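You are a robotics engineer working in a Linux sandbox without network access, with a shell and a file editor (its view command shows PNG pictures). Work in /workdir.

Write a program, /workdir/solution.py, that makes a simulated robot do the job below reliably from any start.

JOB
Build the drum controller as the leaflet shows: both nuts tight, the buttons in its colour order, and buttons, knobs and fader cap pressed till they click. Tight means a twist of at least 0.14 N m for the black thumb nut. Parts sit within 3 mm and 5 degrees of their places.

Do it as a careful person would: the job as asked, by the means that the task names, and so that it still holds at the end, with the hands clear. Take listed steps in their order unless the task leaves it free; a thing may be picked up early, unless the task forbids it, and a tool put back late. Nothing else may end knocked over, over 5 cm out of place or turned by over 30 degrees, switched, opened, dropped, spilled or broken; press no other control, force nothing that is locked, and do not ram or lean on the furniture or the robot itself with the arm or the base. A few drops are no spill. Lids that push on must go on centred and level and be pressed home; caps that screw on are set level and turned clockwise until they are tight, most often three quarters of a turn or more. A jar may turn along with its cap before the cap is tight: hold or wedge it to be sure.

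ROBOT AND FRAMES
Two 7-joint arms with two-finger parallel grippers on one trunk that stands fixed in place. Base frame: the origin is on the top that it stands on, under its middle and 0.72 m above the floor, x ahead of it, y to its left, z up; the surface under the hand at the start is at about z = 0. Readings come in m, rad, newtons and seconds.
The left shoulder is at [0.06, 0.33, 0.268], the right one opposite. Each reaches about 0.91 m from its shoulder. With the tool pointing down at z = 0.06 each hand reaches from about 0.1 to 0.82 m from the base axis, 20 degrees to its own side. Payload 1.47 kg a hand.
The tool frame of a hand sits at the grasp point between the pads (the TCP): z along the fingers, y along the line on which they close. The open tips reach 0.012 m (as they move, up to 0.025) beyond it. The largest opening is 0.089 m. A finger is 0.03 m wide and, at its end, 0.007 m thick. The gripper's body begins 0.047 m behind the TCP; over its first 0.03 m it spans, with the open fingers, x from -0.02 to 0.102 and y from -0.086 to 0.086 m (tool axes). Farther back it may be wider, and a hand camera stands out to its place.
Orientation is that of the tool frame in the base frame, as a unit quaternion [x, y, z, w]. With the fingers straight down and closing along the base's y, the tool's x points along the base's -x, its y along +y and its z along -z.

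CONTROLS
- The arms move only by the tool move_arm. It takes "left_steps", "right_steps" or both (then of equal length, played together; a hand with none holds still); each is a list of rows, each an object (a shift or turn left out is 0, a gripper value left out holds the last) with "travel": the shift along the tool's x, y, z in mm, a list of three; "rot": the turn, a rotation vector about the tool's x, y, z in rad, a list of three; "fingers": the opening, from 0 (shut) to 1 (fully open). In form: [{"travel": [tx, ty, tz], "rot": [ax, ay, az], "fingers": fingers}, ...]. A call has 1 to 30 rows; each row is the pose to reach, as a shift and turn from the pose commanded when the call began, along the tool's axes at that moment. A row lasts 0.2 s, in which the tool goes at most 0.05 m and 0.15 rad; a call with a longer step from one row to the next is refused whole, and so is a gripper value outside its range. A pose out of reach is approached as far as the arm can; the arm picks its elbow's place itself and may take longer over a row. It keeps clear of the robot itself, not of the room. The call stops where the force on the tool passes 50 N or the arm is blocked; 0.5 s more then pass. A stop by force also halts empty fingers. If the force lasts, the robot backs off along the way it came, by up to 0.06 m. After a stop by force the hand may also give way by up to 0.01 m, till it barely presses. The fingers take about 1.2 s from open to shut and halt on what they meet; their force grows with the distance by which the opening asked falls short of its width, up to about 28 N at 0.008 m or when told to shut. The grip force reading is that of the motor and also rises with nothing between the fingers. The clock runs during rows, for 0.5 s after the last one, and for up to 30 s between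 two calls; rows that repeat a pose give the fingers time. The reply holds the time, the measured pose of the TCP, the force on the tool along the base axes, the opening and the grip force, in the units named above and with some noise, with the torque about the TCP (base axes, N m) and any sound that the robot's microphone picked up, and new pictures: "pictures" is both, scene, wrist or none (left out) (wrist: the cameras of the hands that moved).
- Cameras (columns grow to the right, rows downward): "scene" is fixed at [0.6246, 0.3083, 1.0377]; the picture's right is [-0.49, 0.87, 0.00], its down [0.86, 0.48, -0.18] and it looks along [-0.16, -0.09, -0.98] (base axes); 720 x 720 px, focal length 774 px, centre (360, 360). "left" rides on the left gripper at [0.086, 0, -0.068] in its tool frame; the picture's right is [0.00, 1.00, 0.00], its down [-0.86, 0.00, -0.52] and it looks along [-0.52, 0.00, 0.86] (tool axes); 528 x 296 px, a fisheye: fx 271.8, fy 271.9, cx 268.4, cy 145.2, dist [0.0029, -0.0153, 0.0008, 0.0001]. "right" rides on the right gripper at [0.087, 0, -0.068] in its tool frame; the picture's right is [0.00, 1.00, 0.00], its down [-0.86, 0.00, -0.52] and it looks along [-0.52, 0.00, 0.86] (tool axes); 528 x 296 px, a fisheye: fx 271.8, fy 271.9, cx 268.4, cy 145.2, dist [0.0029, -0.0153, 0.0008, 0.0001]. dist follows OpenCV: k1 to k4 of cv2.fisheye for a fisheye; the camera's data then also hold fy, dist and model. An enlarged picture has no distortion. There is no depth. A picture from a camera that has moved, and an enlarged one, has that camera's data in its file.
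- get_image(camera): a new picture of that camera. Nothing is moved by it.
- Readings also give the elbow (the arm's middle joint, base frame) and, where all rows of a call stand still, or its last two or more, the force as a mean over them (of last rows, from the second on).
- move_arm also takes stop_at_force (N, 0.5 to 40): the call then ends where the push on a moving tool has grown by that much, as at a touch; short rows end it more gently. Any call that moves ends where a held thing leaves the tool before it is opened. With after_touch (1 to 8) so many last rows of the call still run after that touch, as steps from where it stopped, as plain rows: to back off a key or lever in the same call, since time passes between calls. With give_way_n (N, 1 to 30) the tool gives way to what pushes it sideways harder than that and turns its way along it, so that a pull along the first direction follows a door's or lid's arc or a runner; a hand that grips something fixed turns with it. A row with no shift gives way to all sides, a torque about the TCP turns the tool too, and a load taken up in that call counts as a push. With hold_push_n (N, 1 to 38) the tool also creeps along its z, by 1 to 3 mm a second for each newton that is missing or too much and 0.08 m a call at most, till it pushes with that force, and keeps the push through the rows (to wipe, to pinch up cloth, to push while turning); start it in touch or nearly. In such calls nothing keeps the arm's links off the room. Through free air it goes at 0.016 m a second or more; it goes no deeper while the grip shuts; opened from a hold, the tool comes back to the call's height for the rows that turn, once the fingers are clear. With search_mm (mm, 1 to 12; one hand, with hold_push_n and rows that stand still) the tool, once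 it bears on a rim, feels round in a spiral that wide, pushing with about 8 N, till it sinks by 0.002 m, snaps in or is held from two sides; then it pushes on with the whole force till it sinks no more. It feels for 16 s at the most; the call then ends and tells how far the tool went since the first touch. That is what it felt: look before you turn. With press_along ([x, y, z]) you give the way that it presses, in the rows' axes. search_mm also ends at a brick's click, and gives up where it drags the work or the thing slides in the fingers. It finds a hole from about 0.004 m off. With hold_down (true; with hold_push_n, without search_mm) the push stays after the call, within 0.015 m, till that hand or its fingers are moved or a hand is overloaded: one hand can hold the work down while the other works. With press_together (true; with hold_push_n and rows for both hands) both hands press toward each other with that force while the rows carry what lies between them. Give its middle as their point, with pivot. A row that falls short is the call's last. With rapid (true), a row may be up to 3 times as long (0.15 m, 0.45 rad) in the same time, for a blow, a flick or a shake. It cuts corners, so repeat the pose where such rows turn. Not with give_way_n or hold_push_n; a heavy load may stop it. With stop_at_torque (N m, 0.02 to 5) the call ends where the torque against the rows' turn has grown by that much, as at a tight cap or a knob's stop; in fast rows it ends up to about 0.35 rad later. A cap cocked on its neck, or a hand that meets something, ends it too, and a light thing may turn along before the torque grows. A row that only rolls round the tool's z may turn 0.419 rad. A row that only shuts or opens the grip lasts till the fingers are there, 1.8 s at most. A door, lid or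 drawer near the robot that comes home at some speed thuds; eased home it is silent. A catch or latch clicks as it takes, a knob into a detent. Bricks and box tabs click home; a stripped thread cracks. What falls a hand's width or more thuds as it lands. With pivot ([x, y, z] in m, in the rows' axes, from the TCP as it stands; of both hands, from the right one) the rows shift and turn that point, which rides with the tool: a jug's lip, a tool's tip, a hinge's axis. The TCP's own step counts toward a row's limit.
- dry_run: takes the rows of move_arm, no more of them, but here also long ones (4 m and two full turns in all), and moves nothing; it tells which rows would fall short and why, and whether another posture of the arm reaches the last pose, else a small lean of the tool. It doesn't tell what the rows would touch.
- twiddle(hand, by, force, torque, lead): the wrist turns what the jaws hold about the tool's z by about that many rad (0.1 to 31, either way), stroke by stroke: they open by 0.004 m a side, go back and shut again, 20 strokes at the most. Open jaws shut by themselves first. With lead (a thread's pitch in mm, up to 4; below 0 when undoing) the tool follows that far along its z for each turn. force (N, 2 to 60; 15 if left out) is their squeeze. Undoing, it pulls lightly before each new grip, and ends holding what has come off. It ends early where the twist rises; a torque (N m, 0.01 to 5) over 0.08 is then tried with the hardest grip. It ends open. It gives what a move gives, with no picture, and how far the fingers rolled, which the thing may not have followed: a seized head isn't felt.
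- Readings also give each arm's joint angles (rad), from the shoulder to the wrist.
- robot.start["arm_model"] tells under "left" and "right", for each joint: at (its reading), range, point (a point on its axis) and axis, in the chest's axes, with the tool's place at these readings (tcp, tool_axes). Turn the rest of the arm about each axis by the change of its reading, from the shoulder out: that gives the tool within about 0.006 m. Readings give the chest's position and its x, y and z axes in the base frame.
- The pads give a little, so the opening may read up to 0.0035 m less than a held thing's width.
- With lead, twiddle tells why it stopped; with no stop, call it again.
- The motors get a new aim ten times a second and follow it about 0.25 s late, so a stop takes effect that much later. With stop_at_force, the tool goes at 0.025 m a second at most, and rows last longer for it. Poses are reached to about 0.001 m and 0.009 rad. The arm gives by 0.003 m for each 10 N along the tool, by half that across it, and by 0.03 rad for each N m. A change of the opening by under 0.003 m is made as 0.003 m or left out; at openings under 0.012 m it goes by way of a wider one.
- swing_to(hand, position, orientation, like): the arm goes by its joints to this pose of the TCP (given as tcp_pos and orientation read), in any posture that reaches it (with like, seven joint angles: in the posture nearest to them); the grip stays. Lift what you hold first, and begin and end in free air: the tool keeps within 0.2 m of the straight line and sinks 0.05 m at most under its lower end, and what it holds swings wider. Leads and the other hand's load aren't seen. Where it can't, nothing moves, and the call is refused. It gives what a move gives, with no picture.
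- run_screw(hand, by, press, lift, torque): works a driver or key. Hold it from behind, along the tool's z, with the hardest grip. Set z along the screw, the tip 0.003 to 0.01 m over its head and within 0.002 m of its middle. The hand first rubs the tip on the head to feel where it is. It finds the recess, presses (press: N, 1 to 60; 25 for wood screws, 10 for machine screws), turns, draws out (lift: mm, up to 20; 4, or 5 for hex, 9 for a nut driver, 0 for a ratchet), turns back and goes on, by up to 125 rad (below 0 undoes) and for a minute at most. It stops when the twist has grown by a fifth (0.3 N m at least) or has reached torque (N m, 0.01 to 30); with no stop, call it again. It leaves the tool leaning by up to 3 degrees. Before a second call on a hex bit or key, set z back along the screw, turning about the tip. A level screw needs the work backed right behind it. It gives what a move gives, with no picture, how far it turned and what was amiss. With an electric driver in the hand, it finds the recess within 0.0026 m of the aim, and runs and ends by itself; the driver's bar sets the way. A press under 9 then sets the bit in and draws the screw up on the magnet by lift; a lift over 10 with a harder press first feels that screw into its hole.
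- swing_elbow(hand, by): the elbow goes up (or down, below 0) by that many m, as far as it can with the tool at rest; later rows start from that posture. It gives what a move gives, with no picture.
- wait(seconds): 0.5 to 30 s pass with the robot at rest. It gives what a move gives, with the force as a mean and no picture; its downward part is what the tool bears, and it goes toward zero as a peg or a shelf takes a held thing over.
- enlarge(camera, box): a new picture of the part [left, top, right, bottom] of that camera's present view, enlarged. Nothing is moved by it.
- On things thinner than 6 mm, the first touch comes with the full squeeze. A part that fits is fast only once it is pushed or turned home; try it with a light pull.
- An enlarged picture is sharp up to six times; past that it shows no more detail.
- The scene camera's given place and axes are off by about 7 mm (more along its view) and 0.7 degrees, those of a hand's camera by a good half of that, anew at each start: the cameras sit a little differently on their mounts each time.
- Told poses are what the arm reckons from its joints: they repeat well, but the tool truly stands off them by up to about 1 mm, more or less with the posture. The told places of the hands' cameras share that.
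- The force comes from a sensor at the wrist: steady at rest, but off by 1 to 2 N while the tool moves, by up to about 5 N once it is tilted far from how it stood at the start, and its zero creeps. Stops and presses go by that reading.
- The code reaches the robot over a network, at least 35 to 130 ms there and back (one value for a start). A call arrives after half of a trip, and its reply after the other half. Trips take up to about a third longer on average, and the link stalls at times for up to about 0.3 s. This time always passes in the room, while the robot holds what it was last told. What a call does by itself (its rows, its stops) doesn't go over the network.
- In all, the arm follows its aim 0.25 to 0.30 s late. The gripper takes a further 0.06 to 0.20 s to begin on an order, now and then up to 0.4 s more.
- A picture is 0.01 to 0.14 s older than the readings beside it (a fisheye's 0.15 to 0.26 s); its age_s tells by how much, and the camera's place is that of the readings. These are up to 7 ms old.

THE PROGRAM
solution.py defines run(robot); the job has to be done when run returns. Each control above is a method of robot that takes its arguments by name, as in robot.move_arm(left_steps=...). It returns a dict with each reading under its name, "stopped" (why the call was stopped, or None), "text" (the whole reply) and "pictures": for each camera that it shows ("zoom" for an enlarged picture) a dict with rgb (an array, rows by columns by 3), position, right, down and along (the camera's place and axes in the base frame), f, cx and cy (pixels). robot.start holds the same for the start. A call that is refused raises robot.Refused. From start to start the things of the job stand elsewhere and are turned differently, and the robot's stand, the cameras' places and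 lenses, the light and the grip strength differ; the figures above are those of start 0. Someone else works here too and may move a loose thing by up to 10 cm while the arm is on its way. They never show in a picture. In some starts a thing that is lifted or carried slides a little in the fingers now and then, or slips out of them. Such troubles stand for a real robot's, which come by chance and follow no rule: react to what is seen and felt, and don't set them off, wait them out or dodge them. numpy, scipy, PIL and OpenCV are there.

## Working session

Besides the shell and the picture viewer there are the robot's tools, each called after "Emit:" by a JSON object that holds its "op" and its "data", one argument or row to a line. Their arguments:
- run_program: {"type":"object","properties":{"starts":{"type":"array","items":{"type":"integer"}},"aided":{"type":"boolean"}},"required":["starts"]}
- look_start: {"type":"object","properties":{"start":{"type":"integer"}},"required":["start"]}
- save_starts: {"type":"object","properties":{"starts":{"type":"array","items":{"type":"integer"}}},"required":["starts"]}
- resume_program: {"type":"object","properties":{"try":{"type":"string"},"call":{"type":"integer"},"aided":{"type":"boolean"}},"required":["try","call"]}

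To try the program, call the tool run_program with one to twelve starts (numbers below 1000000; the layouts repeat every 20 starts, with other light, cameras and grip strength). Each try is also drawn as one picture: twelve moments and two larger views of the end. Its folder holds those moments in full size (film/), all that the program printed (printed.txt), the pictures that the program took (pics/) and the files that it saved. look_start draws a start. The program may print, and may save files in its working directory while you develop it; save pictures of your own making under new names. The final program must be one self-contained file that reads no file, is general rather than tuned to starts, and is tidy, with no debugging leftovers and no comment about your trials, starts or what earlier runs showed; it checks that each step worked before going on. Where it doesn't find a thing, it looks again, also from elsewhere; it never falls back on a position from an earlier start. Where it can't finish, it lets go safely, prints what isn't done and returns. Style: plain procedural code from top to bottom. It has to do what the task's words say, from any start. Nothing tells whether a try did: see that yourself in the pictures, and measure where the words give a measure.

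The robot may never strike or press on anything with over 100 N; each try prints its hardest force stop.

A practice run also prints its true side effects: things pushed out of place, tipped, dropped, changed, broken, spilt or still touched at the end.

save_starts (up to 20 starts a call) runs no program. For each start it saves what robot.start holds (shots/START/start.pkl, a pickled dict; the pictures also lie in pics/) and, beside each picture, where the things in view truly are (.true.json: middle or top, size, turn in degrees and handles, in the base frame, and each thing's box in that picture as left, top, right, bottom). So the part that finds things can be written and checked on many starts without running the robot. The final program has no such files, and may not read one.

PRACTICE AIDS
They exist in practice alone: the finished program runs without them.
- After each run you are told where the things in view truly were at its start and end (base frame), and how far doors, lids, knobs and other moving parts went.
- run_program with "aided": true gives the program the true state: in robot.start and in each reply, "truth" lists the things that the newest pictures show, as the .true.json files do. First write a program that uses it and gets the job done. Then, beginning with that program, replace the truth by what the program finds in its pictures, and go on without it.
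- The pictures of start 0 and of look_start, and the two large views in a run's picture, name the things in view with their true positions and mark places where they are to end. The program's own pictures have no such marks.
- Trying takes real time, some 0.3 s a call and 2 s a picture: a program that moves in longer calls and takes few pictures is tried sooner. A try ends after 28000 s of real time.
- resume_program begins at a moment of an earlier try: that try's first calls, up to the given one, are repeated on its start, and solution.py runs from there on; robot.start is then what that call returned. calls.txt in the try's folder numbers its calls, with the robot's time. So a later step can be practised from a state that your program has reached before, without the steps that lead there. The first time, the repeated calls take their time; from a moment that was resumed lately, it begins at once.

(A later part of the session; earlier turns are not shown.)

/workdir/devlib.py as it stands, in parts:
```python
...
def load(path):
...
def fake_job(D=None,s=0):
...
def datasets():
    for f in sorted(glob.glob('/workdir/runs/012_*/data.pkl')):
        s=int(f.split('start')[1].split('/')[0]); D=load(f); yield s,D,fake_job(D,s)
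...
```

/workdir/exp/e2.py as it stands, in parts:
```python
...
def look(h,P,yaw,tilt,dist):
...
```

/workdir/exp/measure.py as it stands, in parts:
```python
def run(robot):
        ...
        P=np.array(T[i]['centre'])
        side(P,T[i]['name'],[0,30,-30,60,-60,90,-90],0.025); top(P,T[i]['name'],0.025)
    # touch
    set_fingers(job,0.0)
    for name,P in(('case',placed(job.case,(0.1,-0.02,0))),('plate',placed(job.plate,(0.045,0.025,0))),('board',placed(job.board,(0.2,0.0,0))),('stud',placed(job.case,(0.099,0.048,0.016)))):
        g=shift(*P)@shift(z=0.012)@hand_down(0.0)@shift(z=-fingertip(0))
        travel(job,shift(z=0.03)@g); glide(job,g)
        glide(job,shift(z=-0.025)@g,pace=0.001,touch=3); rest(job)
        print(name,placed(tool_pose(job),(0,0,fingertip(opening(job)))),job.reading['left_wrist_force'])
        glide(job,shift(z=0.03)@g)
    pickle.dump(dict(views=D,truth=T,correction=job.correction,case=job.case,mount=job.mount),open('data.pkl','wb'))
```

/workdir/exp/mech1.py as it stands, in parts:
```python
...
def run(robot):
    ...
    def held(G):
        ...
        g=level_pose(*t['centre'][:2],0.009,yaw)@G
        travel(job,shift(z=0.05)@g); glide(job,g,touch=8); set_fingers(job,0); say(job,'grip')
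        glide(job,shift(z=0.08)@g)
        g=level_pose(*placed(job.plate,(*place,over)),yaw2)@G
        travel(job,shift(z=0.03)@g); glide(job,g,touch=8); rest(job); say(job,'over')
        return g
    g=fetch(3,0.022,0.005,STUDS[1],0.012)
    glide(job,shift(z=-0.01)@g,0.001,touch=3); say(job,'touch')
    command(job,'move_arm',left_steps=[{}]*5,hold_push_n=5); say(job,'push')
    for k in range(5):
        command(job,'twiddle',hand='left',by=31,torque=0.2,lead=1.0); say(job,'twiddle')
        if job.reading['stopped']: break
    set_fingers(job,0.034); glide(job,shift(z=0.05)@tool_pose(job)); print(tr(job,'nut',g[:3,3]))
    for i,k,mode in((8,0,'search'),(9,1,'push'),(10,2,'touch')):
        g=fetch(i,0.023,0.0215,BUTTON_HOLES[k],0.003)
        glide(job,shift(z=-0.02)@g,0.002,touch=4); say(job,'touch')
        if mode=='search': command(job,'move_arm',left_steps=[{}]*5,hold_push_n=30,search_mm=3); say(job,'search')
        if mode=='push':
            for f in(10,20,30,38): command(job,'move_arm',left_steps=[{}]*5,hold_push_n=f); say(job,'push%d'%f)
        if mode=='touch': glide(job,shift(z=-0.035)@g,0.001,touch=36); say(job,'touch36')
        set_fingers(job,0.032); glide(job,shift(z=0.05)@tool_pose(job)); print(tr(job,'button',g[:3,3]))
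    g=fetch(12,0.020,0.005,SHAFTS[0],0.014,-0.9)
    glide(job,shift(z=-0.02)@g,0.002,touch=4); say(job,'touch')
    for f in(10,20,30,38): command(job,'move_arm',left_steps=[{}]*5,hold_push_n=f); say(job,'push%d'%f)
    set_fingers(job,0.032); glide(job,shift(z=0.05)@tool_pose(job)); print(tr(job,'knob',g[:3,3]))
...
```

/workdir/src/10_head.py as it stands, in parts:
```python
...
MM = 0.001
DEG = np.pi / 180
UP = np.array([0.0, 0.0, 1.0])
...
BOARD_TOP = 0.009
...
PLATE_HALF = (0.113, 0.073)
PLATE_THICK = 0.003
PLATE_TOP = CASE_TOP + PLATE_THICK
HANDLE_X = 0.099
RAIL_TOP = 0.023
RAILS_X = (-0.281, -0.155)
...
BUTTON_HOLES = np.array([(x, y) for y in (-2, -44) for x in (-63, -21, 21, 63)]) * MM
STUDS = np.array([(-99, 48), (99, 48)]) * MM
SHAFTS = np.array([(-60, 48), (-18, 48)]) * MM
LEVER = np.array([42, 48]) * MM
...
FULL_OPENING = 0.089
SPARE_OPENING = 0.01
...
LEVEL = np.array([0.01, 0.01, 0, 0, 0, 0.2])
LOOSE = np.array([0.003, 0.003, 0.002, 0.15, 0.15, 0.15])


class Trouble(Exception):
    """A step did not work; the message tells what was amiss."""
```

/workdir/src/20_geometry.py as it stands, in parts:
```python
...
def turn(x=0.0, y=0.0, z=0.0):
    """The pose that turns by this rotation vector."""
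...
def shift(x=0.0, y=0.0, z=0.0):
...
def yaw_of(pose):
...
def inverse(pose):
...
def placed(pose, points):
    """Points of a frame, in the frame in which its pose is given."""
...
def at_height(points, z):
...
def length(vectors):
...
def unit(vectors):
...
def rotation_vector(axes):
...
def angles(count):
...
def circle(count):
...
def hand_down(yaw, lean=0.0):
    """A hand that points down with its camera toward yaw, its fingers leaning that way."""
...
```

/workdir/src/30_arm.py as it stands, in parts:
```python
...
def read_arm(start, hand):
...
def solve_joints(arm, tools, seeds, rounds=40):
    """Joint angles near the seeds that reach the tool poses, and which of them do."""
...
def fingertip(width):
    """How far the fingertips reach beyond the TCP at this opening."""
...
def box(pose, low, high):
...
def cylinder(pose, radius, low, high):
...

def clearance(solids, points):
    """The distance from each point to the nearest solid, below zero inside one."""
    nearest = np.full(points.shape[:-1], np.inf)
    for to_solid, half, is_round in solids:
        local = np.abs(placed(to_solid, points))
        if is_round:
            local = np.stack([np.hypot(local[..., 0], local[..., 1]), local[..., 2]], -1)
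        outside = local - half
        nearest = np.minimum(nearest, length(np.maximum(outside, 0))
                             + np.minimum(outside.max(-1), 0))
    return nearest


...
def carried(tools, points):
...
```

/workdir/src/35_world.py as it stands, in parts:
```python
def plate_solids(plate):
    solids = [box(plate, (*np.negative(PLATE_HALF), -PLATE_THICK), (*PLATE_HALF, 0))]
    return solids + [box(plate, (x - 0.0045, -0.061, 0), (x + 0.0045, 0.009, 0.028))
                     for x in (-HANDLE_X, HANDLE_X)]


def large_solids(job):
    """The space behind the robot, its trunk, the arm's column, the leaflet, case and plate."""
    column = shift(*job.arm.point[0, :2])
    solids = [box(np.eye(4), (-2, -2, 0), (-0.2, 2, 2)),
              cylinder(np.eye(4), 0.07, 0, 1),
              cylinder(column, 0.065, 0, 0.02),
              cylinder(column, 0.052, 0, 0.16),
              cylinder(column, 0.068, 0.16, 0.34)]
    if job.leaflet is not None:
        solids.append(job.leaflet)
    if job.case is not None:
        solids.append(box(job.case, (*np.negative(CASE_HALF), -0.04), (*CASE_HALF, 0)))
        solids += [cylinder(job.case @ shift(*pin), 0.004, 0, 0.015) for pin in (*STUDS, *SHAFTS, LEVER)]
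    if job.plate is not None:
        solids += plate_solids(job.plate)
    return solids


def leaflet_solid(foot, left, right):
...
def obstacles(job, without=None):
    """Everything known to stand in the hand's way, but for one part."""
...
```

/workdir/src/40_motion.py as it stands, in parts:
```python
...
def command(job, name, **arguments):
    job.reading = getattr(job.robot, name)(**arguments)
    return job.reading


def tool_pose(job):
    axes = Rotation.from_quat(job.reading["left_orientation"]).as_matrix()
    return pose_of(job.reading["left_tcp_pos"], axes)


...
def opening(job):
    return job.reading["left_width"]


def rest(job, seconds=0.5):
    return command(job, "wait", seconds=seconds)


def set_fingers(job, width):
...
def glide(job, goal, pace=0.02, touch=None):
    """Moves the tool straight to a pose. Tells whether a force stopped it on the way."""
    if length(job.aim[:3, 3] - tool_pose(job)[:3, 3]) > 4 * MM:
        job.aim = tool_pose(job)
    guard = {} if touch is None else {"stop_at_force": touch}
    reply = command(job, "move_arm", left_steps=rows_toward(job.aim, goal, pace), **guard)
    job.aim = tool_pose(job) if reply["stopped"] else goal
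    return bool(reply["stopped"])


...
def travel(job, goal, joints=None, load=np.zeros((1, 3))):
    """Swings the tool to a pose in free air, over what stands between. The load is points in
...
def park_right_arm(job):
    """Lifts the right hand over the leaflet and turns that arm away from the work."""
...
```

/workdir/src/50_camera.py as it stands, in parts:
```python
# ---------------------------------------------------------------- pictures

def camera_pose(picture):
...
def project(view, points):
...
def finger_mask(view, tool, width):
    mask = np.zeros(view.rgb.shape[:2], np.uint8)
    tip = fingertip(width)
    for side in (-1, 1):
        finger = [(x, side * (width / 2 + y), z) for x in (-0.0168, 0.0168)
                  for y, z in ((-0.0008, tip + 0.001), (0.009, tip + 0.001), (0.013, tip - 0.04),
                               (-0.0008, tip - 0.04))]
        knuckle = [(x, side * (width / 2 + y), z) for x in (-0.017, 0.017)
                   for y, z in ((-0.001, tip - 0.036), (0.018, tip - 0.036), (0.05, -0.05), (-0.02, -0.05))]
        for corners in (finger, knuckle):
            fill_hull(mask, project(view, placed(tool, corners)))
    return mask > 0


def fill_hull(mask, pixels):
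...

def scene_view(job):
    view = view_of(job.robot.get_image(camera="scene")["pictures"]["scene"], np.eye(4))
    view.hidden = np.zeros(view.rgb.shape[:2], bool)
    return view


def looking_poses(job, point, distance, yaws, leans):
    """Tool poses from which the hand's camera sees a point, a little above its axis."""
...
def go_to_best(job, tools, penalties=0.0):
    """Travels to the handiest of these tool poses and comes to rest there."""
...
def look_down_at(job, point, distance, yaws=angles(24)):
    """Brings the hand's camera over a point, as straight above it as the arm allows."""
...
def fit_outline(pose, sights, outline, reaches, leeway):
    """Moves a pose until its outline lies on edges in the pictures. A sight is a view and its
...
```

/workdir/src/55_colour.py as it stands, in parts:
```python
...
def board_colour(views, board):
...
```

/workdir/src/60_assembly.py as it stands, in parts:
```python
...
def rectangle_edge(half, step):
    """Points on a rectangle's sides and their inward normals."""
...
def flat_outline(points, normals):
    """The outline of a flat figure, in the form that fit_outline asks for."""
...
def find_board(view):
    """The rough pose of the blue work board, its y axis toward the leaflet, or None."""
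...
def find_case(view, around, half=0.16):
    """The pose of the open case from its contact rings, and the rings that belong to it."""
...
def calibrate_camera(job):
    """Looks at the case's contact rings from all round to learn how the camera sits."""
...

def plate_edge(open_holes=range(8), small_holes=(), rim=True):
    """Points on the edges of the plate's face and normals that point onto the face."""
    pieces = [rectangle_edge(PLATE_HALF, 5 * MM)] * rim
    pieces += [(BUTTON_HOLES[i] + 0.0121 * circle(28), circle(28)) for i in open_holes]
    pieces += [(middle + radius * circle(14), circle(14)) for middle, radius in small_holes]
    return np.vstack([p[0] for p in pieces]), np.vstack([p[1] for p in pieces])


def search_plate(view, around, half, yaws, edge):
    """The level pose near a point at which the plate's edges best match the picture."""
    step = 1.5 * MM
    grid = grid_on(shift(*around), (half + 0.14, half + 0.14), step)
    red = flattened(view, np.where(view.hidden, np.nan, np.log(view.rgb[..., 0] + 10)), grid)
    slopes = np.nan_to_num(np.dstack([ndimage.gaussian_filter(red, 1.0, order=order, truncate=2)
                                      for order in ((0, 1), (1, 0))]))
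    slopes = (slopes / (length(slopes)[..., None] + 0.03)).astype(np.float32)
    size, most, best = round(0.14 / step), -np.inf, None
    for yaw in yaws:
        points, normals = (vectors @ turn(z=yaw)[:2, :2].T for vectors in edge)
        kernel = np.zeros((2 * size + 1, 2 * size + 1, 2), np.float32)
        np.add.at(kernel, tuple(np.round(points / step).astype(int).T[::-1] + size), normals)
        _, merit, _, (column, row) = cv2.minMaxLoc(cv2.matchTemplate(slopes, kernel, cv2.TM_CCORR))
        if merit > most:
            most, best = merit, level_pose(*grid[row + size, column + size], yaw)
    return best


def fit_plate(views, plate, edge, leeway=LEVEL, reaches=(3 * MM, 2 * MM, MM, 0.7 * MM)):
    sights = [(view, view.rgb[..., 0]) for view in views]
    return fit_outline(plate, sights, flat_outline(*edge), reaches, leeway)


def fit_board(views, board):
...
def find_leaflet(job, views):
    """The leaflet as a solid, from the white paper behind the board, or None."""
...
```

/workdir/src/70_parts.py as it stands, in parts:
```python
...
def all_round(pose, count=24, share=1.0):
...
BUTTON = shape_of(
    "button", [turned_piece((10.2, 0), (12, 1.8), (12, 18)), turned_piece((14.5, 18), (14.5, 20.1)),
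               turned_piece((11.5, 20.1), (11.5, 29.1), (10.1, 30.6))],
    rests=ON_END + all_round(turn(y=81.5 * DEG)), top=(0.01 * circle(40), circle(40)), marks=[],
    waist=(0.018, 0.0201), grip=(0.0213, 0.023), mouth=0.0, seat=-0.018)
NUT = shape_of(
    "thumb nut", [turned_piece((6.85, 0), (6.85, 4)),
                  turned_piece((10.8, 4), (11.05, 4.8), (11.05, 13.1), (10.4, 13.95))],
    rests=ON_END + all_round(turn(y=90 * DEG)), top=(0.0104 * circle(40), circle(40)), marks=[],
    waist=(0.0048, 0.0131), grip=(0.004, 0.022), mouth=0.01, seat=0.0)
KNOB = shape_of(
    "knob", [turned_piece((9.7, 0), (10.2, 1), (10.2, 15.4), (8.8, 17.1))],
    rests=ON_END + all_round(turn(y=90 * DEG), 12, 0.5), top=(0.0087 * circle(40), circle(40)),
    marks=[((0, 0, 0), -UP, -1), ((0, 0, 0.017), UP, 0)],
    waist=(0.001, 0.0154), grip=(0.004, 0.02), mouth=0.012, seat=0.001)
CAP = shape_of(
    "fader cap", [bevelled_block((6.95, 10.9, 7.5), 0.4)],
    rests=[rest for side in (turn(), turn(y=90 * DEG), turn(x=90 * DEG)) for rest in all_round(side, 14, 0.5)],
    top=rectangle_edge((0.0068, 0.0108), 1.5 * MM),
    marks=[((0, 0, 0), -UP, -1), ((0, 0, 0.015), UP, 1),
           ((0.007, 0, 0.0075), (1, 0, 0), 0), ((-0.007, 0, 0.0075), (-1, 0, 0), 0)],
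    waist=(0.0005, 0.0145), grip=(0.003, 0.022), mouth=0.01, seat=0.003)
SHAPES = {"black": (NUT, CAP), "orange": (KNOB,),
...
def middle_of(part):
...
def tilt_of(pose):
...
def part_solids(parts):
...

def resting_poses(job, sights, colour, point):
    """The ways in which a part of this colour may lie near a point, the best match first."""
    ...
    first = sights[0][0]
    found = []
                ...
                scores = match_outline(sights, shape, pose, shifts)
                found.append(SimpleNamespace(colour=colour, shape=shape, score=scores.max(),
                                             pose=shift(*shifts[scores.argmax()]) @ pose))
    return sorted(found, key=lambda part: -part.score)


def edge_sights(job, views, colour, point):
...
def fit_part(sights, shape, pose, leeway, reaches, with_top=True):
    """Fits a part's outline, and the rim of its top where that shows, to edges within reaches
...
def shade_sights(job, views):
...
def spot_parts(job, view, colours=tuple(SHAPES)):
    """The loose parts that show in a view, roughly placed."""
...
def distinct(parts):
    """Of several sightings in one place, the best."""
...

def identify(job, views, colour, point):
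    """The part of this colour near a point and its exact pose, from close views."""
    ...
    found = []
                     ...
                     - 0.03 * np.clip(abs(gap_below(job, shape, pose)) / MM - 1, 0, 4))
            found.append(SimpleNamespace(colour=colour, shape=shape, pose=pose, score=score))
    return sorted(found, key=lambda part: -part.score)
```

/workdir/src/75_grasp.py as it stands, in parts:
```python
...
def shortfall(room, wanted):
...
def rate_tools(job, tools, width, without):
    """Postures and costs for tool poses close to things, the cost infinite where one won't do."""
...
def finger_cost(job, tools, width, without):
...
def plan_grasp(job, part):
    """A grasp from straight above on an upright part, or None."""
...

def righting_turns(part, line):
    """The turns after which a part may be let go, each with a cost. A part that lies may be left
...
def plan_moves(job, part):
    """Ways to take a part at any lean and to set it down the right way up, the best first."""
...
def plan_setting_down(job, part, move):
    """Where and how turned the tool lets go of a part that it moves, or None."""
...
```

View /workdir/pics/a.jpg

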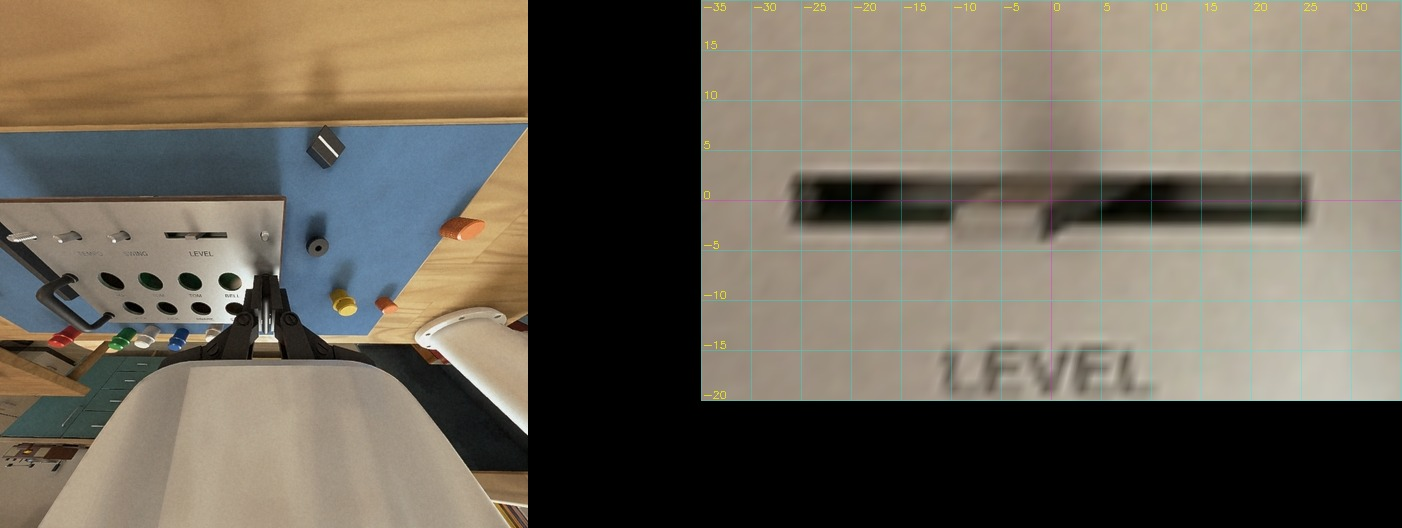

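```bash
cd /workdir && python3 - <<'E'
import re
def sub(f,a,b):
    s=open(f).read(); assert s.count(a)==1,(f,a,s.count(a)); open(f,'w').write(s.replace(a,b))
sub('src/40_motion.py','''    job.reading = getattr(job.robot, name)(**arguments)
''','''    job.reading = getattr(job.robot, name)(**arguments)
    job.sounds += str(job.reading.get("heard", ""))
''')
sub('src/40_motion.py','def rest(job, seconds=0.5):','def rest(job, seconds=1.0):')
sub('src/50_camera.py','''    tip = fingertip(width)
    for side in (-1, 1):
        finger''','''    tip = fingertip(width)
    body = [(x, y, z) for x in (-0.034, 0.034) for y in (-0.052, 0.052) for z in (-0.046, -0.085)]
    fill_hull(mask, project(view, placed(tool, body)))
    for side in (-1, 1):
        finger''')
sub('src/50_camera.py','''def scene_view(job):''','''def without_solids(view, solids):
    """The view in which these solids count as hiding what lies behind them."""
    mask = view.hidden.astype(np.uint8)
    for solid in solids:
        corners = solid_corners(solid, MM)
        if placed(inverse(view.pose), corners)[:, 2].min() > 0.01:
            fill_hull(mask, project(view, corners))
    return SimpleNamespace(**{**vars(view), "hidden": mask > 0})


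def scene_view(job):''')
sub('src/30_arm.py','''def clearance(solids, points):''','''def solid_corners(solid, margin):
    to_solid, half, is_round = solid
    half = half + margin
    rim = half[0] * circle(16) if is_round else half[:2] * [(1, 1), (1, -1), (-1, 1), (-1, -1)]
    return placed(inverse(to_solid), np.vstack([at_height(rim, side * half[-1]) for side in (-1, 1)]))


def clearance(solids, points):''')
sub('src/35_world.py','''    solids = [box(plate, (*np.negative(PLATE_HALF), -PLATE_THICK), (*PLATE_HALF, 0))]
    return solids + [box(plate, (x - 0.0045, -0.061, 0), (x + 0.0045, 0.009, 0.028))
                     for x in (-HANDLE_X, HANDLE_X)]
''','''    return [box(plate, (*np.negative(PLATE_HALF), -PLATE_THICK), (*PLATE_HALF, 0))] + handle_solids(plate)


def handle_solids(plate):
    return [box(plate, (x - 0.0045, -0.061, 0), (x + 0.0045, 0.009, 0.028)) for x in (-HANDLE_X, HANDLE_X)]


def pin_solids(case):
    return [cylinder(case @ shift(*pin), 0.004, 0, 0.015) for pin in (*STUDS, *SHAFTS, LEVER)]
''')
sub('src/35_world.py','''        solids += [cylinder(job.case @ shift(*pin), 0.004, 0, 0.015) for pin in (*STUDS, *SHAFTS, LEVER)]
''','''        solids += pin_solids(job.case)
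''')
sub('src/60_assembly.py','''def plate_edge(open_holes=range(8), small_holes=(), rim=True):
    """Points on the edges of the plate's face and normals that point onto the face."""
    pieces = [rectangle_edge(PLATE_HALF, 5 * MM)] * rim
    pieces += [(BUTTON_HOLES[i] + 0.0121 * circle(28), circle(28)) for i in open_holes]
    pieces += [(middle + radius * circle(14), circle(14)) for middle, radius in small_holes]
    return np.vstack([p[0] for p in pieces]), np.vstack([p[1] for p in pieces])


def search_plate(view, around, half, yaws, edge):''','''def plate_edge():
    """Points on the edges of the plate's face and normals that point onto the face."""
    slot, into_slot = rectangle_edge(SLOT_HALF, 1.25 * MM)
    pieces = [rectangle_edge(PLATE_HALF, 5 * MM), (LEVER + slot, -into_slot)]
    for middles, radius, count in ((BUTTON_HOLES, 0.0121, 28), (STUDS, 0.0034, 12), (SHAFTS, 0.004, 12)):
        pieces += [(middle + radius * circle(count), circle(count)) for middle in middles]
    return [np.vstack(column) for column in zip(*pieces)]


def search_plate(view, around, half, yaws):''')
sub('src/60_assembly.py','for vectors in edge)','for vectors in plate_edge())')
sub('src/60_assembly.py','''def fit_plate(views, plate, edge, leeway=LEVEL, reaches=(3 * MM, 2 * MM, MM, 0.7 * MM)):
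    sights = [(view, view.rgb[..., 0]) for view in views]
    return fit_outline(plate, sights, flat_outline(*edge), reaches, leeway)''','''def fit_plate(views, plate, leeway=LEVEL, reaches=(3, 2, 2, 1, 0.7)):
    sights = [(without_solids(view, handle_solids(plate)), view.rgb[..., 0]) for view in views]
    return fit_outline(plate, sights, flat_outline(*plate_edge()), np.array(reaches) * MM, leeway)''')
sub('src/10_head.py','HANDLE_X = 0.099\n','SLOT_HALF = (0.026, 0.0025)\nHANDLE_X = 0.099\nHANDLE_WIDTH = 0.008\n')
sub('src/70_parts.py','''                found.append(SimpleNamespace(colour=colour, shape=shape, score=scores.max(),
''','''                found.append(SimpleNamespace(colour=colour, shape=shape, score=scores.max(), exact=False,
''')
sub('src/70_parts.py','pose=pose, score=score))','pose=pose, score=score, exact=True))')
E
cat > src/80_stock.py <<'E'
# ---------------------------------------------------------------- taking stock

def locate_board(job):
    """Finds the board in the fixed camera's picture, with the arm elsewhere if need be."""
    for bearing in (None, 45 * DEG, -20 * DEG):
        if bearing is not None:
            travel(job, shift(*job.arm.point[0, :2]) @ turn(z=bearing) @ shift(0.3, 0, 0.42) @ hand_down(0))
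        job.board = find_board(scene_view(job))
        if job.board is not None:
            job.leaflet = leaflet_solid(job.board @ shift(0, 0.16, -BOARD_TOP), -0.45, 0.35)
            return
    raise Trouble("the work board was not found")


def locate_case(job):
    for x in (0.03, -0.1, 0.15):
        point = placed(job.board, (x, 0, 0))
        look_down_at(job, point, 0.33)
        job.case = find_case(hand_view(job, point, 0.17), point)[0]
        if job.case is not None:
            return
    raise Trouble("the case was not found")


def survey(job, stations):
    """Views from high over these places on the board."""
    views = []
    for point in placed(job.board, at_height(stations, 0)):
        try:
            look_down_at(job, point, 0.3)
        except Trouble:
            continue
        views.append(hand_view(job, point, 0.16))
    return views


def look_closely(job, part, earlier):
    """A close view of a part: the first from above, further ones from well apart."""
    point = middle_of(part)
    tools = looking_poses(job, point, 0.17, angles(18), np.radians([40, 25, 10, -5, -20, -35]))
    sides = unit(carried(tools, job.mount[None, :3, 3])[:, 0] - point)
    lines = point + sides[:, None] * np.linspace(0.015, 0.1, 12)[:, None]
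    penalties = 6 * shortfall(clearance(obstacles(job, part), lines).min(1), 0.012)
    if earlier:
        before = unit(np.array([view.pose[:3, 3] for view in earlier]) - point)
        penalties += 8 * shortfall(np.arccos(np.clip(sides @ before.T, -1, 1)).min(1), 50 * DEG) - sides[:, 2]
        if len(earlier) > 1:
            penalties -= 3 * np.abs(sides @ part.pose[:3, 2])
    else:
        penalties -= 4 * sides[:, 2]
    go_to_best(job, tools, penalties)
    return hand_view(job, point, 0.04)


def inspect(job, part):
    """Learns from close by what a part is and how it lies, or strikes it off the list."""
    views = []
    try:
        while len(views) < (2 if tilt_of(part.pose) < DEG else 3):
            views.append(look_closely(job, part, views))
            if len(views) > 1:
                vars(part).update(vars(identify(job, views, part.colour, middle_of(part))[0]))
    except Trouble:
        part.score = 0
    job.parts = distinct([other for other in job.parts if other is not part or part.score > 0.42])
    return views


def take_stock(job, views):
    """Lists the loose parts anew. Those that are known well and still there need no close look."""
    sightings = distinct([part for view in views for part in spot_parts(job, view)])
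    known = [part for part in job.parts if part.exact]
    job.parts = [next((part for part in known if part.colour == sighting.colour
                       and length(middle_of(part) - middle_of(sighting)) < 4 * MM), sighting)
                 for sighting in sightings]
    for part in sorted(job.parts, key=lambda part: middle_of(part) @ job.board[:3, 0]):
        if not part.exact:
            inspect(job, part)


def locate_plate(job, around):
    """Finds the loose face plate from above."""
    look_down_at(job, around, 0.3)
    view = hand_view(job, around, 0.16)
    plate = search_plate(view, around, 0.11, yaw_of(job.board) + np.radians(np.arange(-30, 31, 1.5)))
    plate, share = fit_plate([view], plate)
    if share < 0.6:
        raise Trouble("the face plate was not found")
    job.plate = plate


def look_around(job):
    park_right_arm(job)
    locate_board(job)
    locate_case(job)
    calibrate_camera(job)
    views = survey(job, STATIONS)
    job.board_rgb = board_colour(views, job.board)
    job.board = fit_board(views, job.board)[0]
    job.leaflet = find_leaflet(job, views) or job.leaflet
    locate_plate(job, placed(job.board, (np.mean(RAILS_X), 0.025, RAIL_TOP + PLATE_THICK - BOARD_TOP)))
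    take_stock(job, views)


E
cat > src/82_handling.py <<'E'
# ---------------------------------------------------------------- taking and moving parts

def settle_on(job, goal):
    """Brings the measured pose of the tool as near to a goal as the joints allow."""
    for _ in range(3):
        error = goal @ inverse(tool_pose(job))
        if (length(goal[:3, 3] - tool_pose(job)[:3, 3]) < 0.3 * MM
                and length(rotation_vector(error[:3, :3])) < 0.5 * DEG):
            return
        if glide(job, error @ job.aim, 4 * MM, touch=6):
            raise Trouble("the hand touched something as it lined up")
        rest(job, 0.5)


def shut_on(job, width):
    set_fingers(job, 0)
    if abs(opening(job) - width) > 3.5 * MM:
        raise Trouble("the fingers did not shut on the thing")
    job.grip_width = opening(job)


def check_grip(job):
    if abs(opening(job) - job.grip_width) > 3 * MM:
        raise Trouble("the thing slipped in the fingers")


def way_up(tool):
    """The direction nearest to upward in which the open jaws pass by what stands between them."""
    return unit(UP - tool[:3, 1] * tool[2, 1])


def pick_up(job, part, grasp):
    """Takes a part with a planned grasp, after a last look from just above it."""
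    above = shift(*0.035 * way_up(grasp.tool))
    set_fingers(job, grasp.width + SPARE_OPENING)
    travel(job, above @ grasp.tool, solve_joints(job.arm, (above @ grasp.tool)[None], grasp.joints[None], 10)[0][0])
    rest(job)
    view = hand_view(job, middle_of(part), 0.04)
    leeway = LEVEL * [1, 1, 0, 0, 0, part.shape is CAP and tilt_of(part.pose) < DEG]
    pose = fit_part(shade_sights(job, [view]), part.shape, part.pose, leeway, (2, 1.5, 1, 0.7))
    score = match_outline(edge_sights(job, [view], part.colour, middle_of(part)), part.shape, pose)[0]
    part.exact = False
    if score < 0.35 or length(pose[:3, 3] - part.pose[:3, 3]) > 4 * MM:
        raise Trouble(f"the {part.shape.name} is no longer where it was")
    tool = pose @ inverse(part.pose) @ grasp.tool
    part.pose = pose
    if glide(job, tool, 5 * MM, touch=5):
        raise Trouble(f"the fingers met something beside the {part.shape.name}")
    shut_on(job, grasp.width)
    in_tool = inverse(tool_pose(job)) @ pose
    off_middle = (inverse(tool_pose(job)) @ tool)[1, 3]
    job.held, job.in_tool = part, shift(y=-off_middle) @ in_tool
    job.parts = [other for other in job.parts if other is not part]
    glide(job, above @ job.aim, 8 * MM)
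    check_grip(job)


def carry(job, goal, joints):
    """Carries the held part to a tool pose, in a posture near the given one."""
    travel(job, goal, solve_joints(job.arm, goal[None], joints[None], 10)[0][0],
           placed(job.in_tool, job.held.shape.corners[::3]))
    rest(job)
    check_grip(job)


def held_pose(job):
    return tool_pose(job) @ job.in_tool


def look_in_hand(job):
    """Measures how the held part sits between the fingers."""
    part, tool = job.held, tool_pose(job)
    view = hand_view(job, placed(held_pose(job), part.shape.middle), 0.035)
    view.pose = inverse(tool) @ view.pose
    job.in_tool = fit_part(shade_sights(job, [view]), part.shape, job.in_tool, IN_FINGERS, (2, 1.5, 1, 0.7))
    return view


def let_go(job, height=0.04):
    """Opens the fingers a little and draws them up and away."""
    set_fingers(job, opening(job) + SPARE_OPENING)
    job.held = None
    glide(job, shift(*height * way_up(job.aim)) @ job.aim, 8 * MM)


def set_down(job, place):
    """Lowers the held part to a planned tool pose, lets go, and looks how it then lies."""
    part = job.held
    carry(job, shift(z=0.03) @ place.tool, place.joints)
    glide(job, shift(z=6 * MM) @ place.tool, 5 * MM, touch=4)
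    glide(job, place.tool, MM, touch=3)
    part.pose = held_pose(job)
    job.parts.append(part)
    let_go(job)
    inspect(job, part)


def stand_in_reach(job, part):
    """Moves a part that can't be taken from above to a free place, upright if that can be."""
    plans = [(move, plan_setting_down(job, part, move)) for move in plan_moves(job, part)[:6]]
    plans = [(move, place) for move, place in plans if place is not None]
    if not plans:
        raise Trouble(f"no grasp reaches the {part.shape.name}")
    move, place = min(plans, key=lambda plan: plan[0].cost + plan[1].cost)
    pick_up(job, part, move)
    set_down(job, place)


def choose_part(job, colour, shape):
    """A loose part of this kind whose pose is known well. Looks again while there is none."""
    for stations in (None, STATIONS, OTHER_STATIONS):
        if stations is not None:
            set_fingers(job, FULL_OPENING)
            take_stock(job, survey(job, stations))
        for part in [part for part in job.parts if not part.exact]:
            inspect(job, part)
        parts = [part for part in job.parts if part.colour == colour and part.shape is shape]
        if parts:
            return min(parts, key=lambda part: tilt_of(part.pose) - part.score)
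    raise Trouble(f"no {colour} {shape.name} was found")


def fetch(job, colour, shape):
    """Ends with a part of this kind held upright from above."""
    for _ in range(6):
        part = choose_part(job, colour, shape)
        grasp = plan_grasp(job, part)
        if grasp is not None:
            pick_up(job, part, grasp)
            return
        stand_in_reach(job, part)
    raise Trouble(f"the {shape.name} would not stand upright")


E
cat > src/85_steps.py <<'E'
# ---------------------------------------------------------------- the face plate

def look_at_held_plate(job, grip):
    """The pose of the plate in the hand, given the tool's last known pose in its frame."""
    plate = tool_pose(job) @ inverse(grip)
    view = hand_view(job, placed(tool_pose(job), (0.02, 0, 0.03)) + 0.3 * (plate[:3, 3] - tool_pose(job)[:3, 3]), 0.07)
    plate, share = fit_plate([view], plate, HELD_PLATE, (3, 2, 2, 1, 0.7, 0.7))
    if share < 0.45:
        raise Trouble("the face plate was not seen well in the hand")
    return plate


def take_plate(job):
    """Lifts the plate by a handle. Gives the tool's pose in the frame of the plate."""
    grips = np.array([shift(x, y, 0.005) @ hand_down(yaw) @ shift(z=-fingertip(HANDLE_WIDTH))
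                      for x in (HANDLE_X, -HANDLE_X) for y, yaw in ((-0.003, np.pi / 2), (-0.003, -np.pi / 2))])
    joints, costs = rate_tools(job, shift(z=0.04) @ job.plate @ grips, 0.03, None)
    costs += rate_tools(job, shift(z=0.04) @ job.case @ grips, 0.03, None)[1] + [0, 1, 0, 1]
    if not np.isfinite(costs.min()):
        raise Trouble("no handle of the face plate is in reach")
    grip = grips[costs.argmin()]
    set_fingers(job, 0.03)
    travel(job, shift(z=0.04) @ job.plate @ grip, joints[costs.argmin()])
    rest(job)
    view = hand_view(job, placed(job.plate, grip[:3, 3] * [0.7, 0, 0]), 0.08)
    plate, share = fit_plate([view], job.plate)
    if share < 0.45:
        raise Trouble("the face plate is no longer where it was")
    job.plate = plate
    if glide(job, plate @ grip, 5 * MM, touch=6):
        raise Trouble("the fingers met something beside the handle")
    shut_on(job, HANDLE_WIDTH)
    glide(job, shift(z=0.05) @ job.aim, 8 * MM)
    rest(job)
    check_grip(job)
    job.plate = None
    return inverse(look_at_held_plate(job, grip)) @ tool_pose(job)


def lay_plate(job):
    """Lays the face plate on the case, over its studs and shafts."""
    grip = take_plate(job)
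    corners = at_height(rectangle_edge(PLATE_HALF, 0.01)[0], -PLATE_THICK)
    hover = job.case @ shift(z=0.022)
    travel(job, shift(z=0.015) @ hover @ grip, load=placed(inverse(grip), corners))
    studs = at_height(STUDS, 0)
    for _ in range(6):
        rest(job)
        check_grip(job)
        plate = look_at_held_plate(job, grip)
        grip = inverse(plate) @ tool_pose(job)
        if length((placed(plate, studs) - placed(hover, studs)) * [1, 1, 0.5]).max() < 0.5 * MM:
            break
        glide(job, hover @ inverse(plate) @ job.aim, 4 * MM, touch=6)
    glide(job, shift(z=-0.021) @ job.aim, 2 * MM, touch=6)
    rest(job)
    job.plate = look_at_held_plate(job, grip)
    if placed(job.plate, studs)[:, 2].max() > PLATE_TOP + 5 * MM:
        raise Trouble("the face plate did not go over the studs")
    let_go(job, 0.05)
    job.plate = job.case @ shift(z=PLATE_THICK)
    look_at_work(job)


# ---------------------------------------------------------------- fitting the small parts

def move_work(job, plate):
    """Notes that the plate, and with it the case and what is fitted, stands at this pose."""
    for part in job.fitted:
        part.pose = plate @ inverse(job.plate) @ part.pose
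    job.plate, job.case = plate, plate @ shift(z=-PLATE_THICK)


def refit_work(job, view):
    """Corrects the pose of the work from a view. Tells whether it showed where expected."""
    parts = list(job.fitted)
    if job.held is not None:
        parts.append(SimpleNamespace(shape=job.held.shape, pose=held_pose(job)))
    plate, share = fit_plate([without_solids(view, part_solids(parts) + pin_solids(job.case))], job.plate)
    if share > 0.5:
        move_work(job, plate)
    return share > 0.5


def look_at_work(job):
    look_down_at(job, job.plate[:3, 3], 0.27)
    view = hand_view(job, job.plate[:3, 3], 0.14)
    if not refit_work(job, view):
        raise Trouble("the face plate was not seen on the case")
    return view


def height_over_plate(job):
    return held_pose(job)[2, 3] - job.plate[2, 3]


def line_up(job, spot):
    """Brings the held part just over its spot on the plate."""
    shape = job.held.shape
    turns = np.array(all_round(np.eye(4), 2 if shape is CAP else 36))
    tools = job.plate @ shift(*spot, shape.seat + MM) @ turns @ inverse(job.in_tool)
    joints, costs = rate_tools(job, tools, opening(job) + SPARE_OPENING, None)
    costs += finger_cost(job, tools, opening(job), None)
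    costs += 10 * length((carried(tools, np.array([[0.01, 0, 0]]))[:, 0] - job.plate[:3, 3])[:, :2])
    if not np.isfinite(costs.min()):
        raise Trouble(f"the place of the {shape.name} is out of reach")
    over = shift(*spot, shape.mouth + 3 * MM) @ turns[costs.argmin()]
    carry(job, shift(z=0.02) @ job.plate @ over @ inverse(job.in_tool), joints[costs.argmin()])
    look_in_hand(job)
    if not refit_work(job, hand_view(job, placed(tool_pose(job), (0.01, 0, 0.06)), 0.08)):
        raise Trouble("the case is no longer where it was")
    settle_on(job, job.plate @ over @ inverse(job.in_tool))


def push(job, force, rows=5, **manner):
    command(job, "move_arm", left_steps=[{}] * rows, hold_push_n=force, **manner)
    job.aim = tool_pose(job)


def set_in(job, spot):
    """Lowers the held part into its hole or onto its pin, feeling for it where it bears."""
    shape = job.held.shape
    line_up(job, spot)
    glide(job, shift(z=shape.seat - height_over_plate(job)) @ job.aim, 1.5 * MM, touch=4)
    if height_over_plate(job) > shape.rest + 1.5 * MM:
        push(job, 10, search_mm=3)
    if height_over_plate(job) > shape.rest + 1.5 * MM:
        raise Trouble(f"the {shape.name} did not go in")


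def screw_tight(job):
    for _ in range(6):
        reply = command(job, "twiddle", hand="left", by=31, torque=0.2, lead=1.0)
        job.aim = tool_pose(job)
        if reply["stopped"]:
            break
    job.held = None
    glide(job, shift(z=0.04) @ job.aim, 8 * MM)
    if "rose to the torque" not in str(reply["stopped"]):
        raise Trouble("the thumb nut did not get tight")


def press_home(job, part):
    """Presses on a part's top with the shut fingers until it clicks."""
    top = placed(part.pose, (0, 0, part.shape.height + 4 * MM))
    tool = shift(*top) @ hand_down(yaw_of(job.aim)) @ shift(z=-fingertip(0))
    set_fingers(job, 0)
    glide(job, tool, 5 * MM, touch=4)
    for force in (15, 25, 32, 38):
        if "snap" not in job.sounds:
            push(job, force)
    glide(job, shift(z=0.03) @ tool, 8 * MM)
    if "snap" not in job.sounds:
        raise Trouble(f"the {part.shape.name} did not click")


def fit_small_part(job, colour, shape, spot):
    fetch(job, colour, shape)
    part = job.held
    job.sounds = ""
    set_in(job, spot)
    part.pose = job.plate @ shift(*spot, shape.seat)
    job.fitted.append(part)
    if shape is NUT:
        screw_tight(job)
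    else:
        let_go(job, 0.025)
        press_home(job, part)


E
cat > src/90_run.py <<'E'
# ---------------------------------------------------------------- the job

BUTTON_COLOURS = ("blue", "green", "green", "white", "red", "red", "yellow", "white")
SMALL_PARTS = ([("black", NUT, stud) for stud in STUDS]
               + [(colour, BUTTON, hole) for colour, hole in zip(BUTTON_COLOURS, BUTTON_HOLES)]
               + [("orange", KNOB, shaft) for shaft in SHAFTS] + [("black", CAP, LEVER)])


def new_job(robot):
    job = SimpleNamespace(robot=robot, reading=robot.start, sounds="", arm=read_arm(robot.start, "left"),
                          correction=np.eye(4), board=None, leaflet=None, case=None, plate=None,
                          parts=[], fitted=[], held=None)
    job.aim = tool_pose(job)
    job.mount = inverse(job.aim) @ camera_pose(robot.start["pictures"]["left"])
    return job


def run(robot):
    job = new_job(robot)
    look_around(job)
    lay_plate(job)
    for colour, shape, spot in SMALL_PARTS:
        try:
            fit_small_part(job, colour, shape, spot)
        except Trouble as trouble:
            print("TROUBLE", trouble)
            let_go(job)
E
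python3 - <<'E'
def sub(f,a,b):
    s=open(f).read(); assert s.count(a)==1,(f,a,s.count(a)); open(f,'w').write(s.replace(a,b))
sub('src/10_head.py','''LOOSE = np.array([0.003, 0.003, 0.002, 0.15, 0.15, 0.15])
''','''LOOSE = np.array([0.003, 0.003, 0.002, 0.15, 0.15, 0.15])
HELD_PLATE = np.array([0.003, 0.003, 0.003, 0.05, 0.05, 0.05])
IN_FINGERS = np.array([0.001, 0.0003, 0.0003, 0.003, 0.03, 0.003])

# Places on the board over which the hand's camera looks for parts.
STATIONS = [(-0.28, -0.11), (-0.28, 0.09), (-0.08, 0.09), (-0.08, -0.11),
            (0.12, -0.11), (0.12, 0.09), (0.32, 0.09), (0.32, -0.11)]
OTHER_STATIONS = [(x * side, 0.15 * side) for side in (1, -1) for x in (0.42, 0.21, 0, -0.21, -0.42)]
''')
sub('src/70_parts.py','mouth=0.0, seat=-0.018','mouth=0.0, rest=-0.017, seat=-0.018')
sub('src/70_parts.py','mouth=0.01, seat=0.0)','mouth=0.01, rest=0.006, seat=0.0)')
sub('src/70_parts.py','mouth=0.012, seat=0.001','mouth=0.012, rest=0.003, seat=0.001')
sub('src/70_parts.py','mouth=0.01, seat=0.003','mouth=0.01, rest=0.0045, seat=0.003')
E
cat > sub.py <<'E'
def sub(f,a,b):
    f=f if f.startswith(('/','exp')) else __import__('glob').glob('/workdir/src/'+f+'*')[0]
    s=open(f).read(); assert s.count(a)==1,(f,a,s.count(a)); open(f,'w').write(s.replace(a,b))
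def redef(f,name,new):
    """replace a top-level function by name"""
    import re
    f=f if f.startswith(('/','exp')) else __import__('glob').glob('/workdir/src/'+f+'*')[0]
    s=open(f).read(); m=re.search(r'^def '+name+r'\(.*?(?=^\S|\Z)',s.replace('\n)','\n '),re.S|re.M); assert m,name
    open(f,'w').write(s[:m.start()]+(new.strip('\n')+'\n\n\n' if new else '')+s[m.end():])
E
cat > exp/hooks.py <<'E'


# ---- dev hooks
import pickle, time, sys, traceback
np.set_printoptions(precision=2,suppress=True,linewidth=200)
LOG=open('log.txt','w'); DATA=[]; DEV=SimpleNamespace(truth=[],calls=0,job=None,t0=time.time(),depth=0)
def log(*a):
    print('%4d %6.1f'%(DEV.calls,DEV.job.reading['time_s'] if DEV.job else 0),' '*DEV.depth,*a,file=LOG); LOG.flush()
def pack(v,tag,**k):
    return dict(told=v.told,pose=v.pose,focal=v.focal,centre=v.centre,jpg=cv2.imencode('.jpg',v.rgb.astype(np.uint8),[1,97,cv2.IMWRITE_JPEG_SAMPLING_FACTOR,cv2.IMWRITE_JPEG_SAMPLING_FACTOR_444])[1],hid=cv2.imencode('.png',v.hidden.astype(np.uint8))[1],tag=tag,**k)
def plain(p): return None if p is None else dict(vars(p),shape=p.shape.name)
def state(job):
    S={k:v for k,v in vars(job).items() if k not in('robot','reading','parts','fitted','held','views')}
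    S.update(parts=[plain(p) for p in job.parts],fitted=[plain(p) for p in job.fitted],held=plain(job.held)); return S
class Spy:
    def __init__(s,r): s.r=r; s.start=r.start; s.Refused=r.Refused
    def __getattr__(s,n):
        def f(**k):
            DEV.calls+=1
            try: R=getattr(s.r,n)(**k)
            except s.r.Refused as e: log('REFUSED',n,e); raise
            if R.get('truth') and R.get('pictures'): DEV.truth=R['truth']
            if R.get('stopped') or R.get('heard') or 'hold_push_n' in k or n=='twiddle':
                log('*',n,{a:b for a,b in k.items() if a in('hold_push_n','search_mm','stop_at_force')},'tcp',np.array(R['left_tcp_pos'])*1e3,'F',R.get('left_wrist_force'),'w',R.get('left_width'),R.get('fingers rolled',''),R.get('heard',''),str(R.get('stopped') or '')[:110].replace('the force on the tool changed by as much as was asked; the commanded pose now lies on the row\'s line, as far a','touch'))
            return R
        return f
def near_truth(p):
    L=[t for t in DEV.truth if t['size'][0]<0.05 and length(np.array(t['centre'])-p)<0.04]
    if not L: return ''
    t=min(L,key=lambda t:length(np.array(t['centre'])-p)); return '[%s e%s t%d]'%(t['name'],(p-t['centre'])*1e3,t['tilt'])
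def desc(p): return '%s %s %s t%d s%.2f %s'%(p.colour,p.shape.name,(middle_of(p)*1e3).round(),tilt_of(p.pose)/DEG,p.score,near_truth(middle_of(p)))
def six(e): return '%s %s'%(e[:3,3]*1e3,rotation_vector(e[:3,:3])/DEG)
def wrap(name,before=None,after=None):
    if name not in globals(): return
    f=globals()[name]
    def g(*a,**k):
        m=before(*a,**k) if before else None
        if isinstance(m,str): log(name,m)
        DEV.depth+=1
        try: r=f(*a,**k)
        except Trouble as e:
            if not hasattr(e,'told'): e.told=1; log('!! TROUBLE in',name,':',e)
            raise
        finally: DEV.depth-=1
        if after:
            t=after(r,m,*a,**k)
            if t is not None: log(name,'->',t)
        return r
    globals()[name]=g
_hand_view=hand_view
def hand_view(job,point,radius):
    v=_hand_view(job,point,radius)
    DATA.append(pack(v,sys._getframe(1).f_code.co_name,call=DEV.calls,tool=tool_pose(job),width=opening(job),truth=DEV.truth,point=np.array(point),state=pickle.dumps(state(job)))); return v
_new_job=new_job
def new_job(robot):
    DEV.job=_new_job(robot); return DEV.job
wrap('fit_plate',None,lambda r,m,v,p,*a,**k:'%.2f %s'%(r[1],six(inverse(p)@r[0])))
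wrap('inspect',lambda j,p:[p.score],lambda r,m,j,p:'(%.2f) '%m[0]+desc(p))
wrap('take_stock',lambda *a:'',lambda r,m,j,*a:'%d parts'%len(j.parts))
wrap('pick_up',lambda j,p,g:desc(p)+' lean %.0f w%.0f cost %.1f drop %.1f right %.0f'%(180-tilt_of(g.tool)/DEG,g.width*1e3,g.cost,getattr(g,'drop',0)*1e3,length(rotation_vector(getattr(g,'righting',np.eye(4))[:3,:3]))/DEG),lambda r,m,j,*a:'w %.1f'%(opening(j)*1e3))
wrap('look_in_hand',lambda j,*a:[j.in_tool@shift(*j.held.shape.middle)],lambda r,m,j,*a:'%s %s %s'%(((j.in_tool@shift(*j.held.shape.middle))-m[0])[:3,3]*1e3,rotation_vector(j.in_tool[:3,:3]@m[0][:3,:3].T)/DEG,near_truth(placed(held_pose(j),j.held.shape.middle))))
wrap('settle_on',None,lambda r,m,j,g:'%s left %s'%(g[:3,3]*1e3,(tool_pose(j)-g)[:3,3]*1e3))
wrap('set_in',lambda *a:'',lambda r,m,j,s,*a:'foot off %s'%((placed(inverse(j.plate),held_pose(j)[:3,3])-[*s,0])*1e3))
wrap('fit_small_part',lambda j,c,s,p,*a:'======== %s %s %s real %.0f'%(c,s.name,p*1e3,time.time()-DEV.t0))
for n in 'look_around lay_plate take_plate set_down stand_in_reach screw_tight press_home calibrate_camera look_at_work locate_plate'.split(): wrap(n,lambda *a,**k:'')
_match=match_outline
def match_outline(*a):
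    r=_match(*a); who=sys._getframe(1).f_code.co_name
    if who not in('identify','resting_poses','<listcomp>','<lambda>','<genexpr>'): log('score in',who,'%.2f'%r.max())
    return r
_run=run
def run(robot):
    try: _run(Spy(robot))
    except Exception: log(traceback.format_exc()); print(traceback.format_exc()[-600:])
    finally:
        log('END real %.0f'%(time.time()-DEV.t0)); pickle.dump(dict(views=DATA,truth=robot.start.get('truth')),open('data.pkl','wb'))
E
cat >> devlib.py <<'E'
def revive(S,s=0):
    job=fake_job(None,s); by={x.name:x for x in(BUTTON,NUT,KNOB,CAP)}
    mk=lambda d:None if d is None else SimpleNamespace(**dict(d,shape=by[d['shape']]))
    vars(job).update(S); job.parts=[mk(d) for d in S['parts']]; job.fitted=[mk(d) for d in S['fitted']]; job.held=mk(S['held']); return job
def views(run,tags=None,calls=None):
    """views of a hooked run; v.job is the state when taken"""
    f=glob.glob(f'/workdir/runs/{run}/data.pkl')
    for f in sorted(f):
        s=int(f.split('start')[1].split('/')[0].split('_')[0])
        for d in pickle.load(open(f,'rb'))['views']:
            if (tags and d['tag'] not in tags) or (calls and d['call'] not in calls): continue
            v=SimpleNamespace(**d); v.rgb=cv2.imdecode(d['jpg'],1).astype(np.float32); v.hidden=cv2.imdecode(d['hid'],0)>0; v.run=f.split('/')[-2]
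            v.job=revive(pickle.loads(d['state']),s); v.job.reading=dict(v.job.reading,left_tcp_pos=v.tool[:3,3],left_orientation=Rotation.from_matrix(v.tool[:3,:3]).as_quat(),left_width=v.width)
            yield v
E
./build.sh exp/hooks.py && df -h /workdir | tail -1
```

```text
/dev/vda        252G  1.9G   80G   3% /
```

Emit:
{"op": "run_program", "data": {
  "starts": [0],
  "aided": true
}}

```text
start 0: the program ran to its end; ended at 1158 s after 670 calls; force stops 0; side effects: none; picture: runs/013_start0/film.png
truly, at the start (base frame, m): controller case middle [0.51, 0.133, 0.035], turned 175.0 degrees; face plate middle [0.771, 0.11, 0.038], turned 175.0 degrees; black thumb nut middle [0.326, 0.337, 0.011], turned 176.0 degrees; black thumb nut middle [0.352, 0.123, 0.016], turned 65.0 degrees; red drum button middle [0.467, 0.297, 0.024], turned -108.0 degrees; red drum button middle [0.798, 0.261, 0.024], turned -152.0 degrees; yellow drum button middle [0.308, 0.209, 0.024], turned 6.0 degrees; white drum button middle [0.642, 0.274, 0.024], turned 155.0 degrees; blue drum button middle [0.588, 0.287, 0.024], turned 10.0 degrees; green drum button middle [0.384, 0.289, 0.024], turned 21.0 degrees; green drum button middle [0.695, 0.278, 0.024], turned -141.0 degrees; white drum button middle [0.512, 0.266, 0.024], turned 175.0 degrees; orange encoder knob middle [0.208, 0.117, 0.018], turned 126.0 degrees; orange encoder knob middle [0.236, 0.231, 0.018], turned 108.0 degrees; fader cap middle [0.355, 0.04, 0.017], turned -129.0 degrees; leaflet middle [0.387, -0.169, 0.133], turned 169.0 degrees
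truly, at the end (base frame, m): controller case middle [0.506, 0.132, 0.035], turned 176.0 degrees; face plate middle [0.507, 0.133, 0.06], turned 176.0 degrees; black thumb nut middle [0.279, 0.073, 0.02], turned 35.0 degrees; black thumb nut middle [0.602, 0.077, 0.055], turned 115.0 degrees; red drum button middle [0.531, 0.175, 0.045], turned 177.0 degrees; red drum button middle [0.573, 0.172, 0.045], turned 119.0 degrees; yellow drum button middle [0.489, 0.178, 0.045], turned 16.0 degrees; white drum button middle [0.444, 0.139, 0.045], turned 148.0 degrees; blue drum button middle [0.57, 0.13, 0.045], turned -83.0 degrees; green drum button middle [0.528, 0.133, 0.045], turned -53.0 degrees; green drum button middle [0.486, 0.136, 0.045], turned -148.0 degrees; white drum button middle [0.447, 0.181, 0.045], turned 167.0 degrees; orange encoder knob middle [0.563, 0.08, 0.059], turned -139.0 degrees; orange encoder knob middle [0.521, 0.083, 0.059], turned 172.0 degrees; fader cap middle [0.461, 0.087, 0.057], turned -5.0 degrees; blue work board middle [0.558, 0.154, 0.012], turned 175.0 degrees
TROUBLE the thumb nut would not stand upright
```

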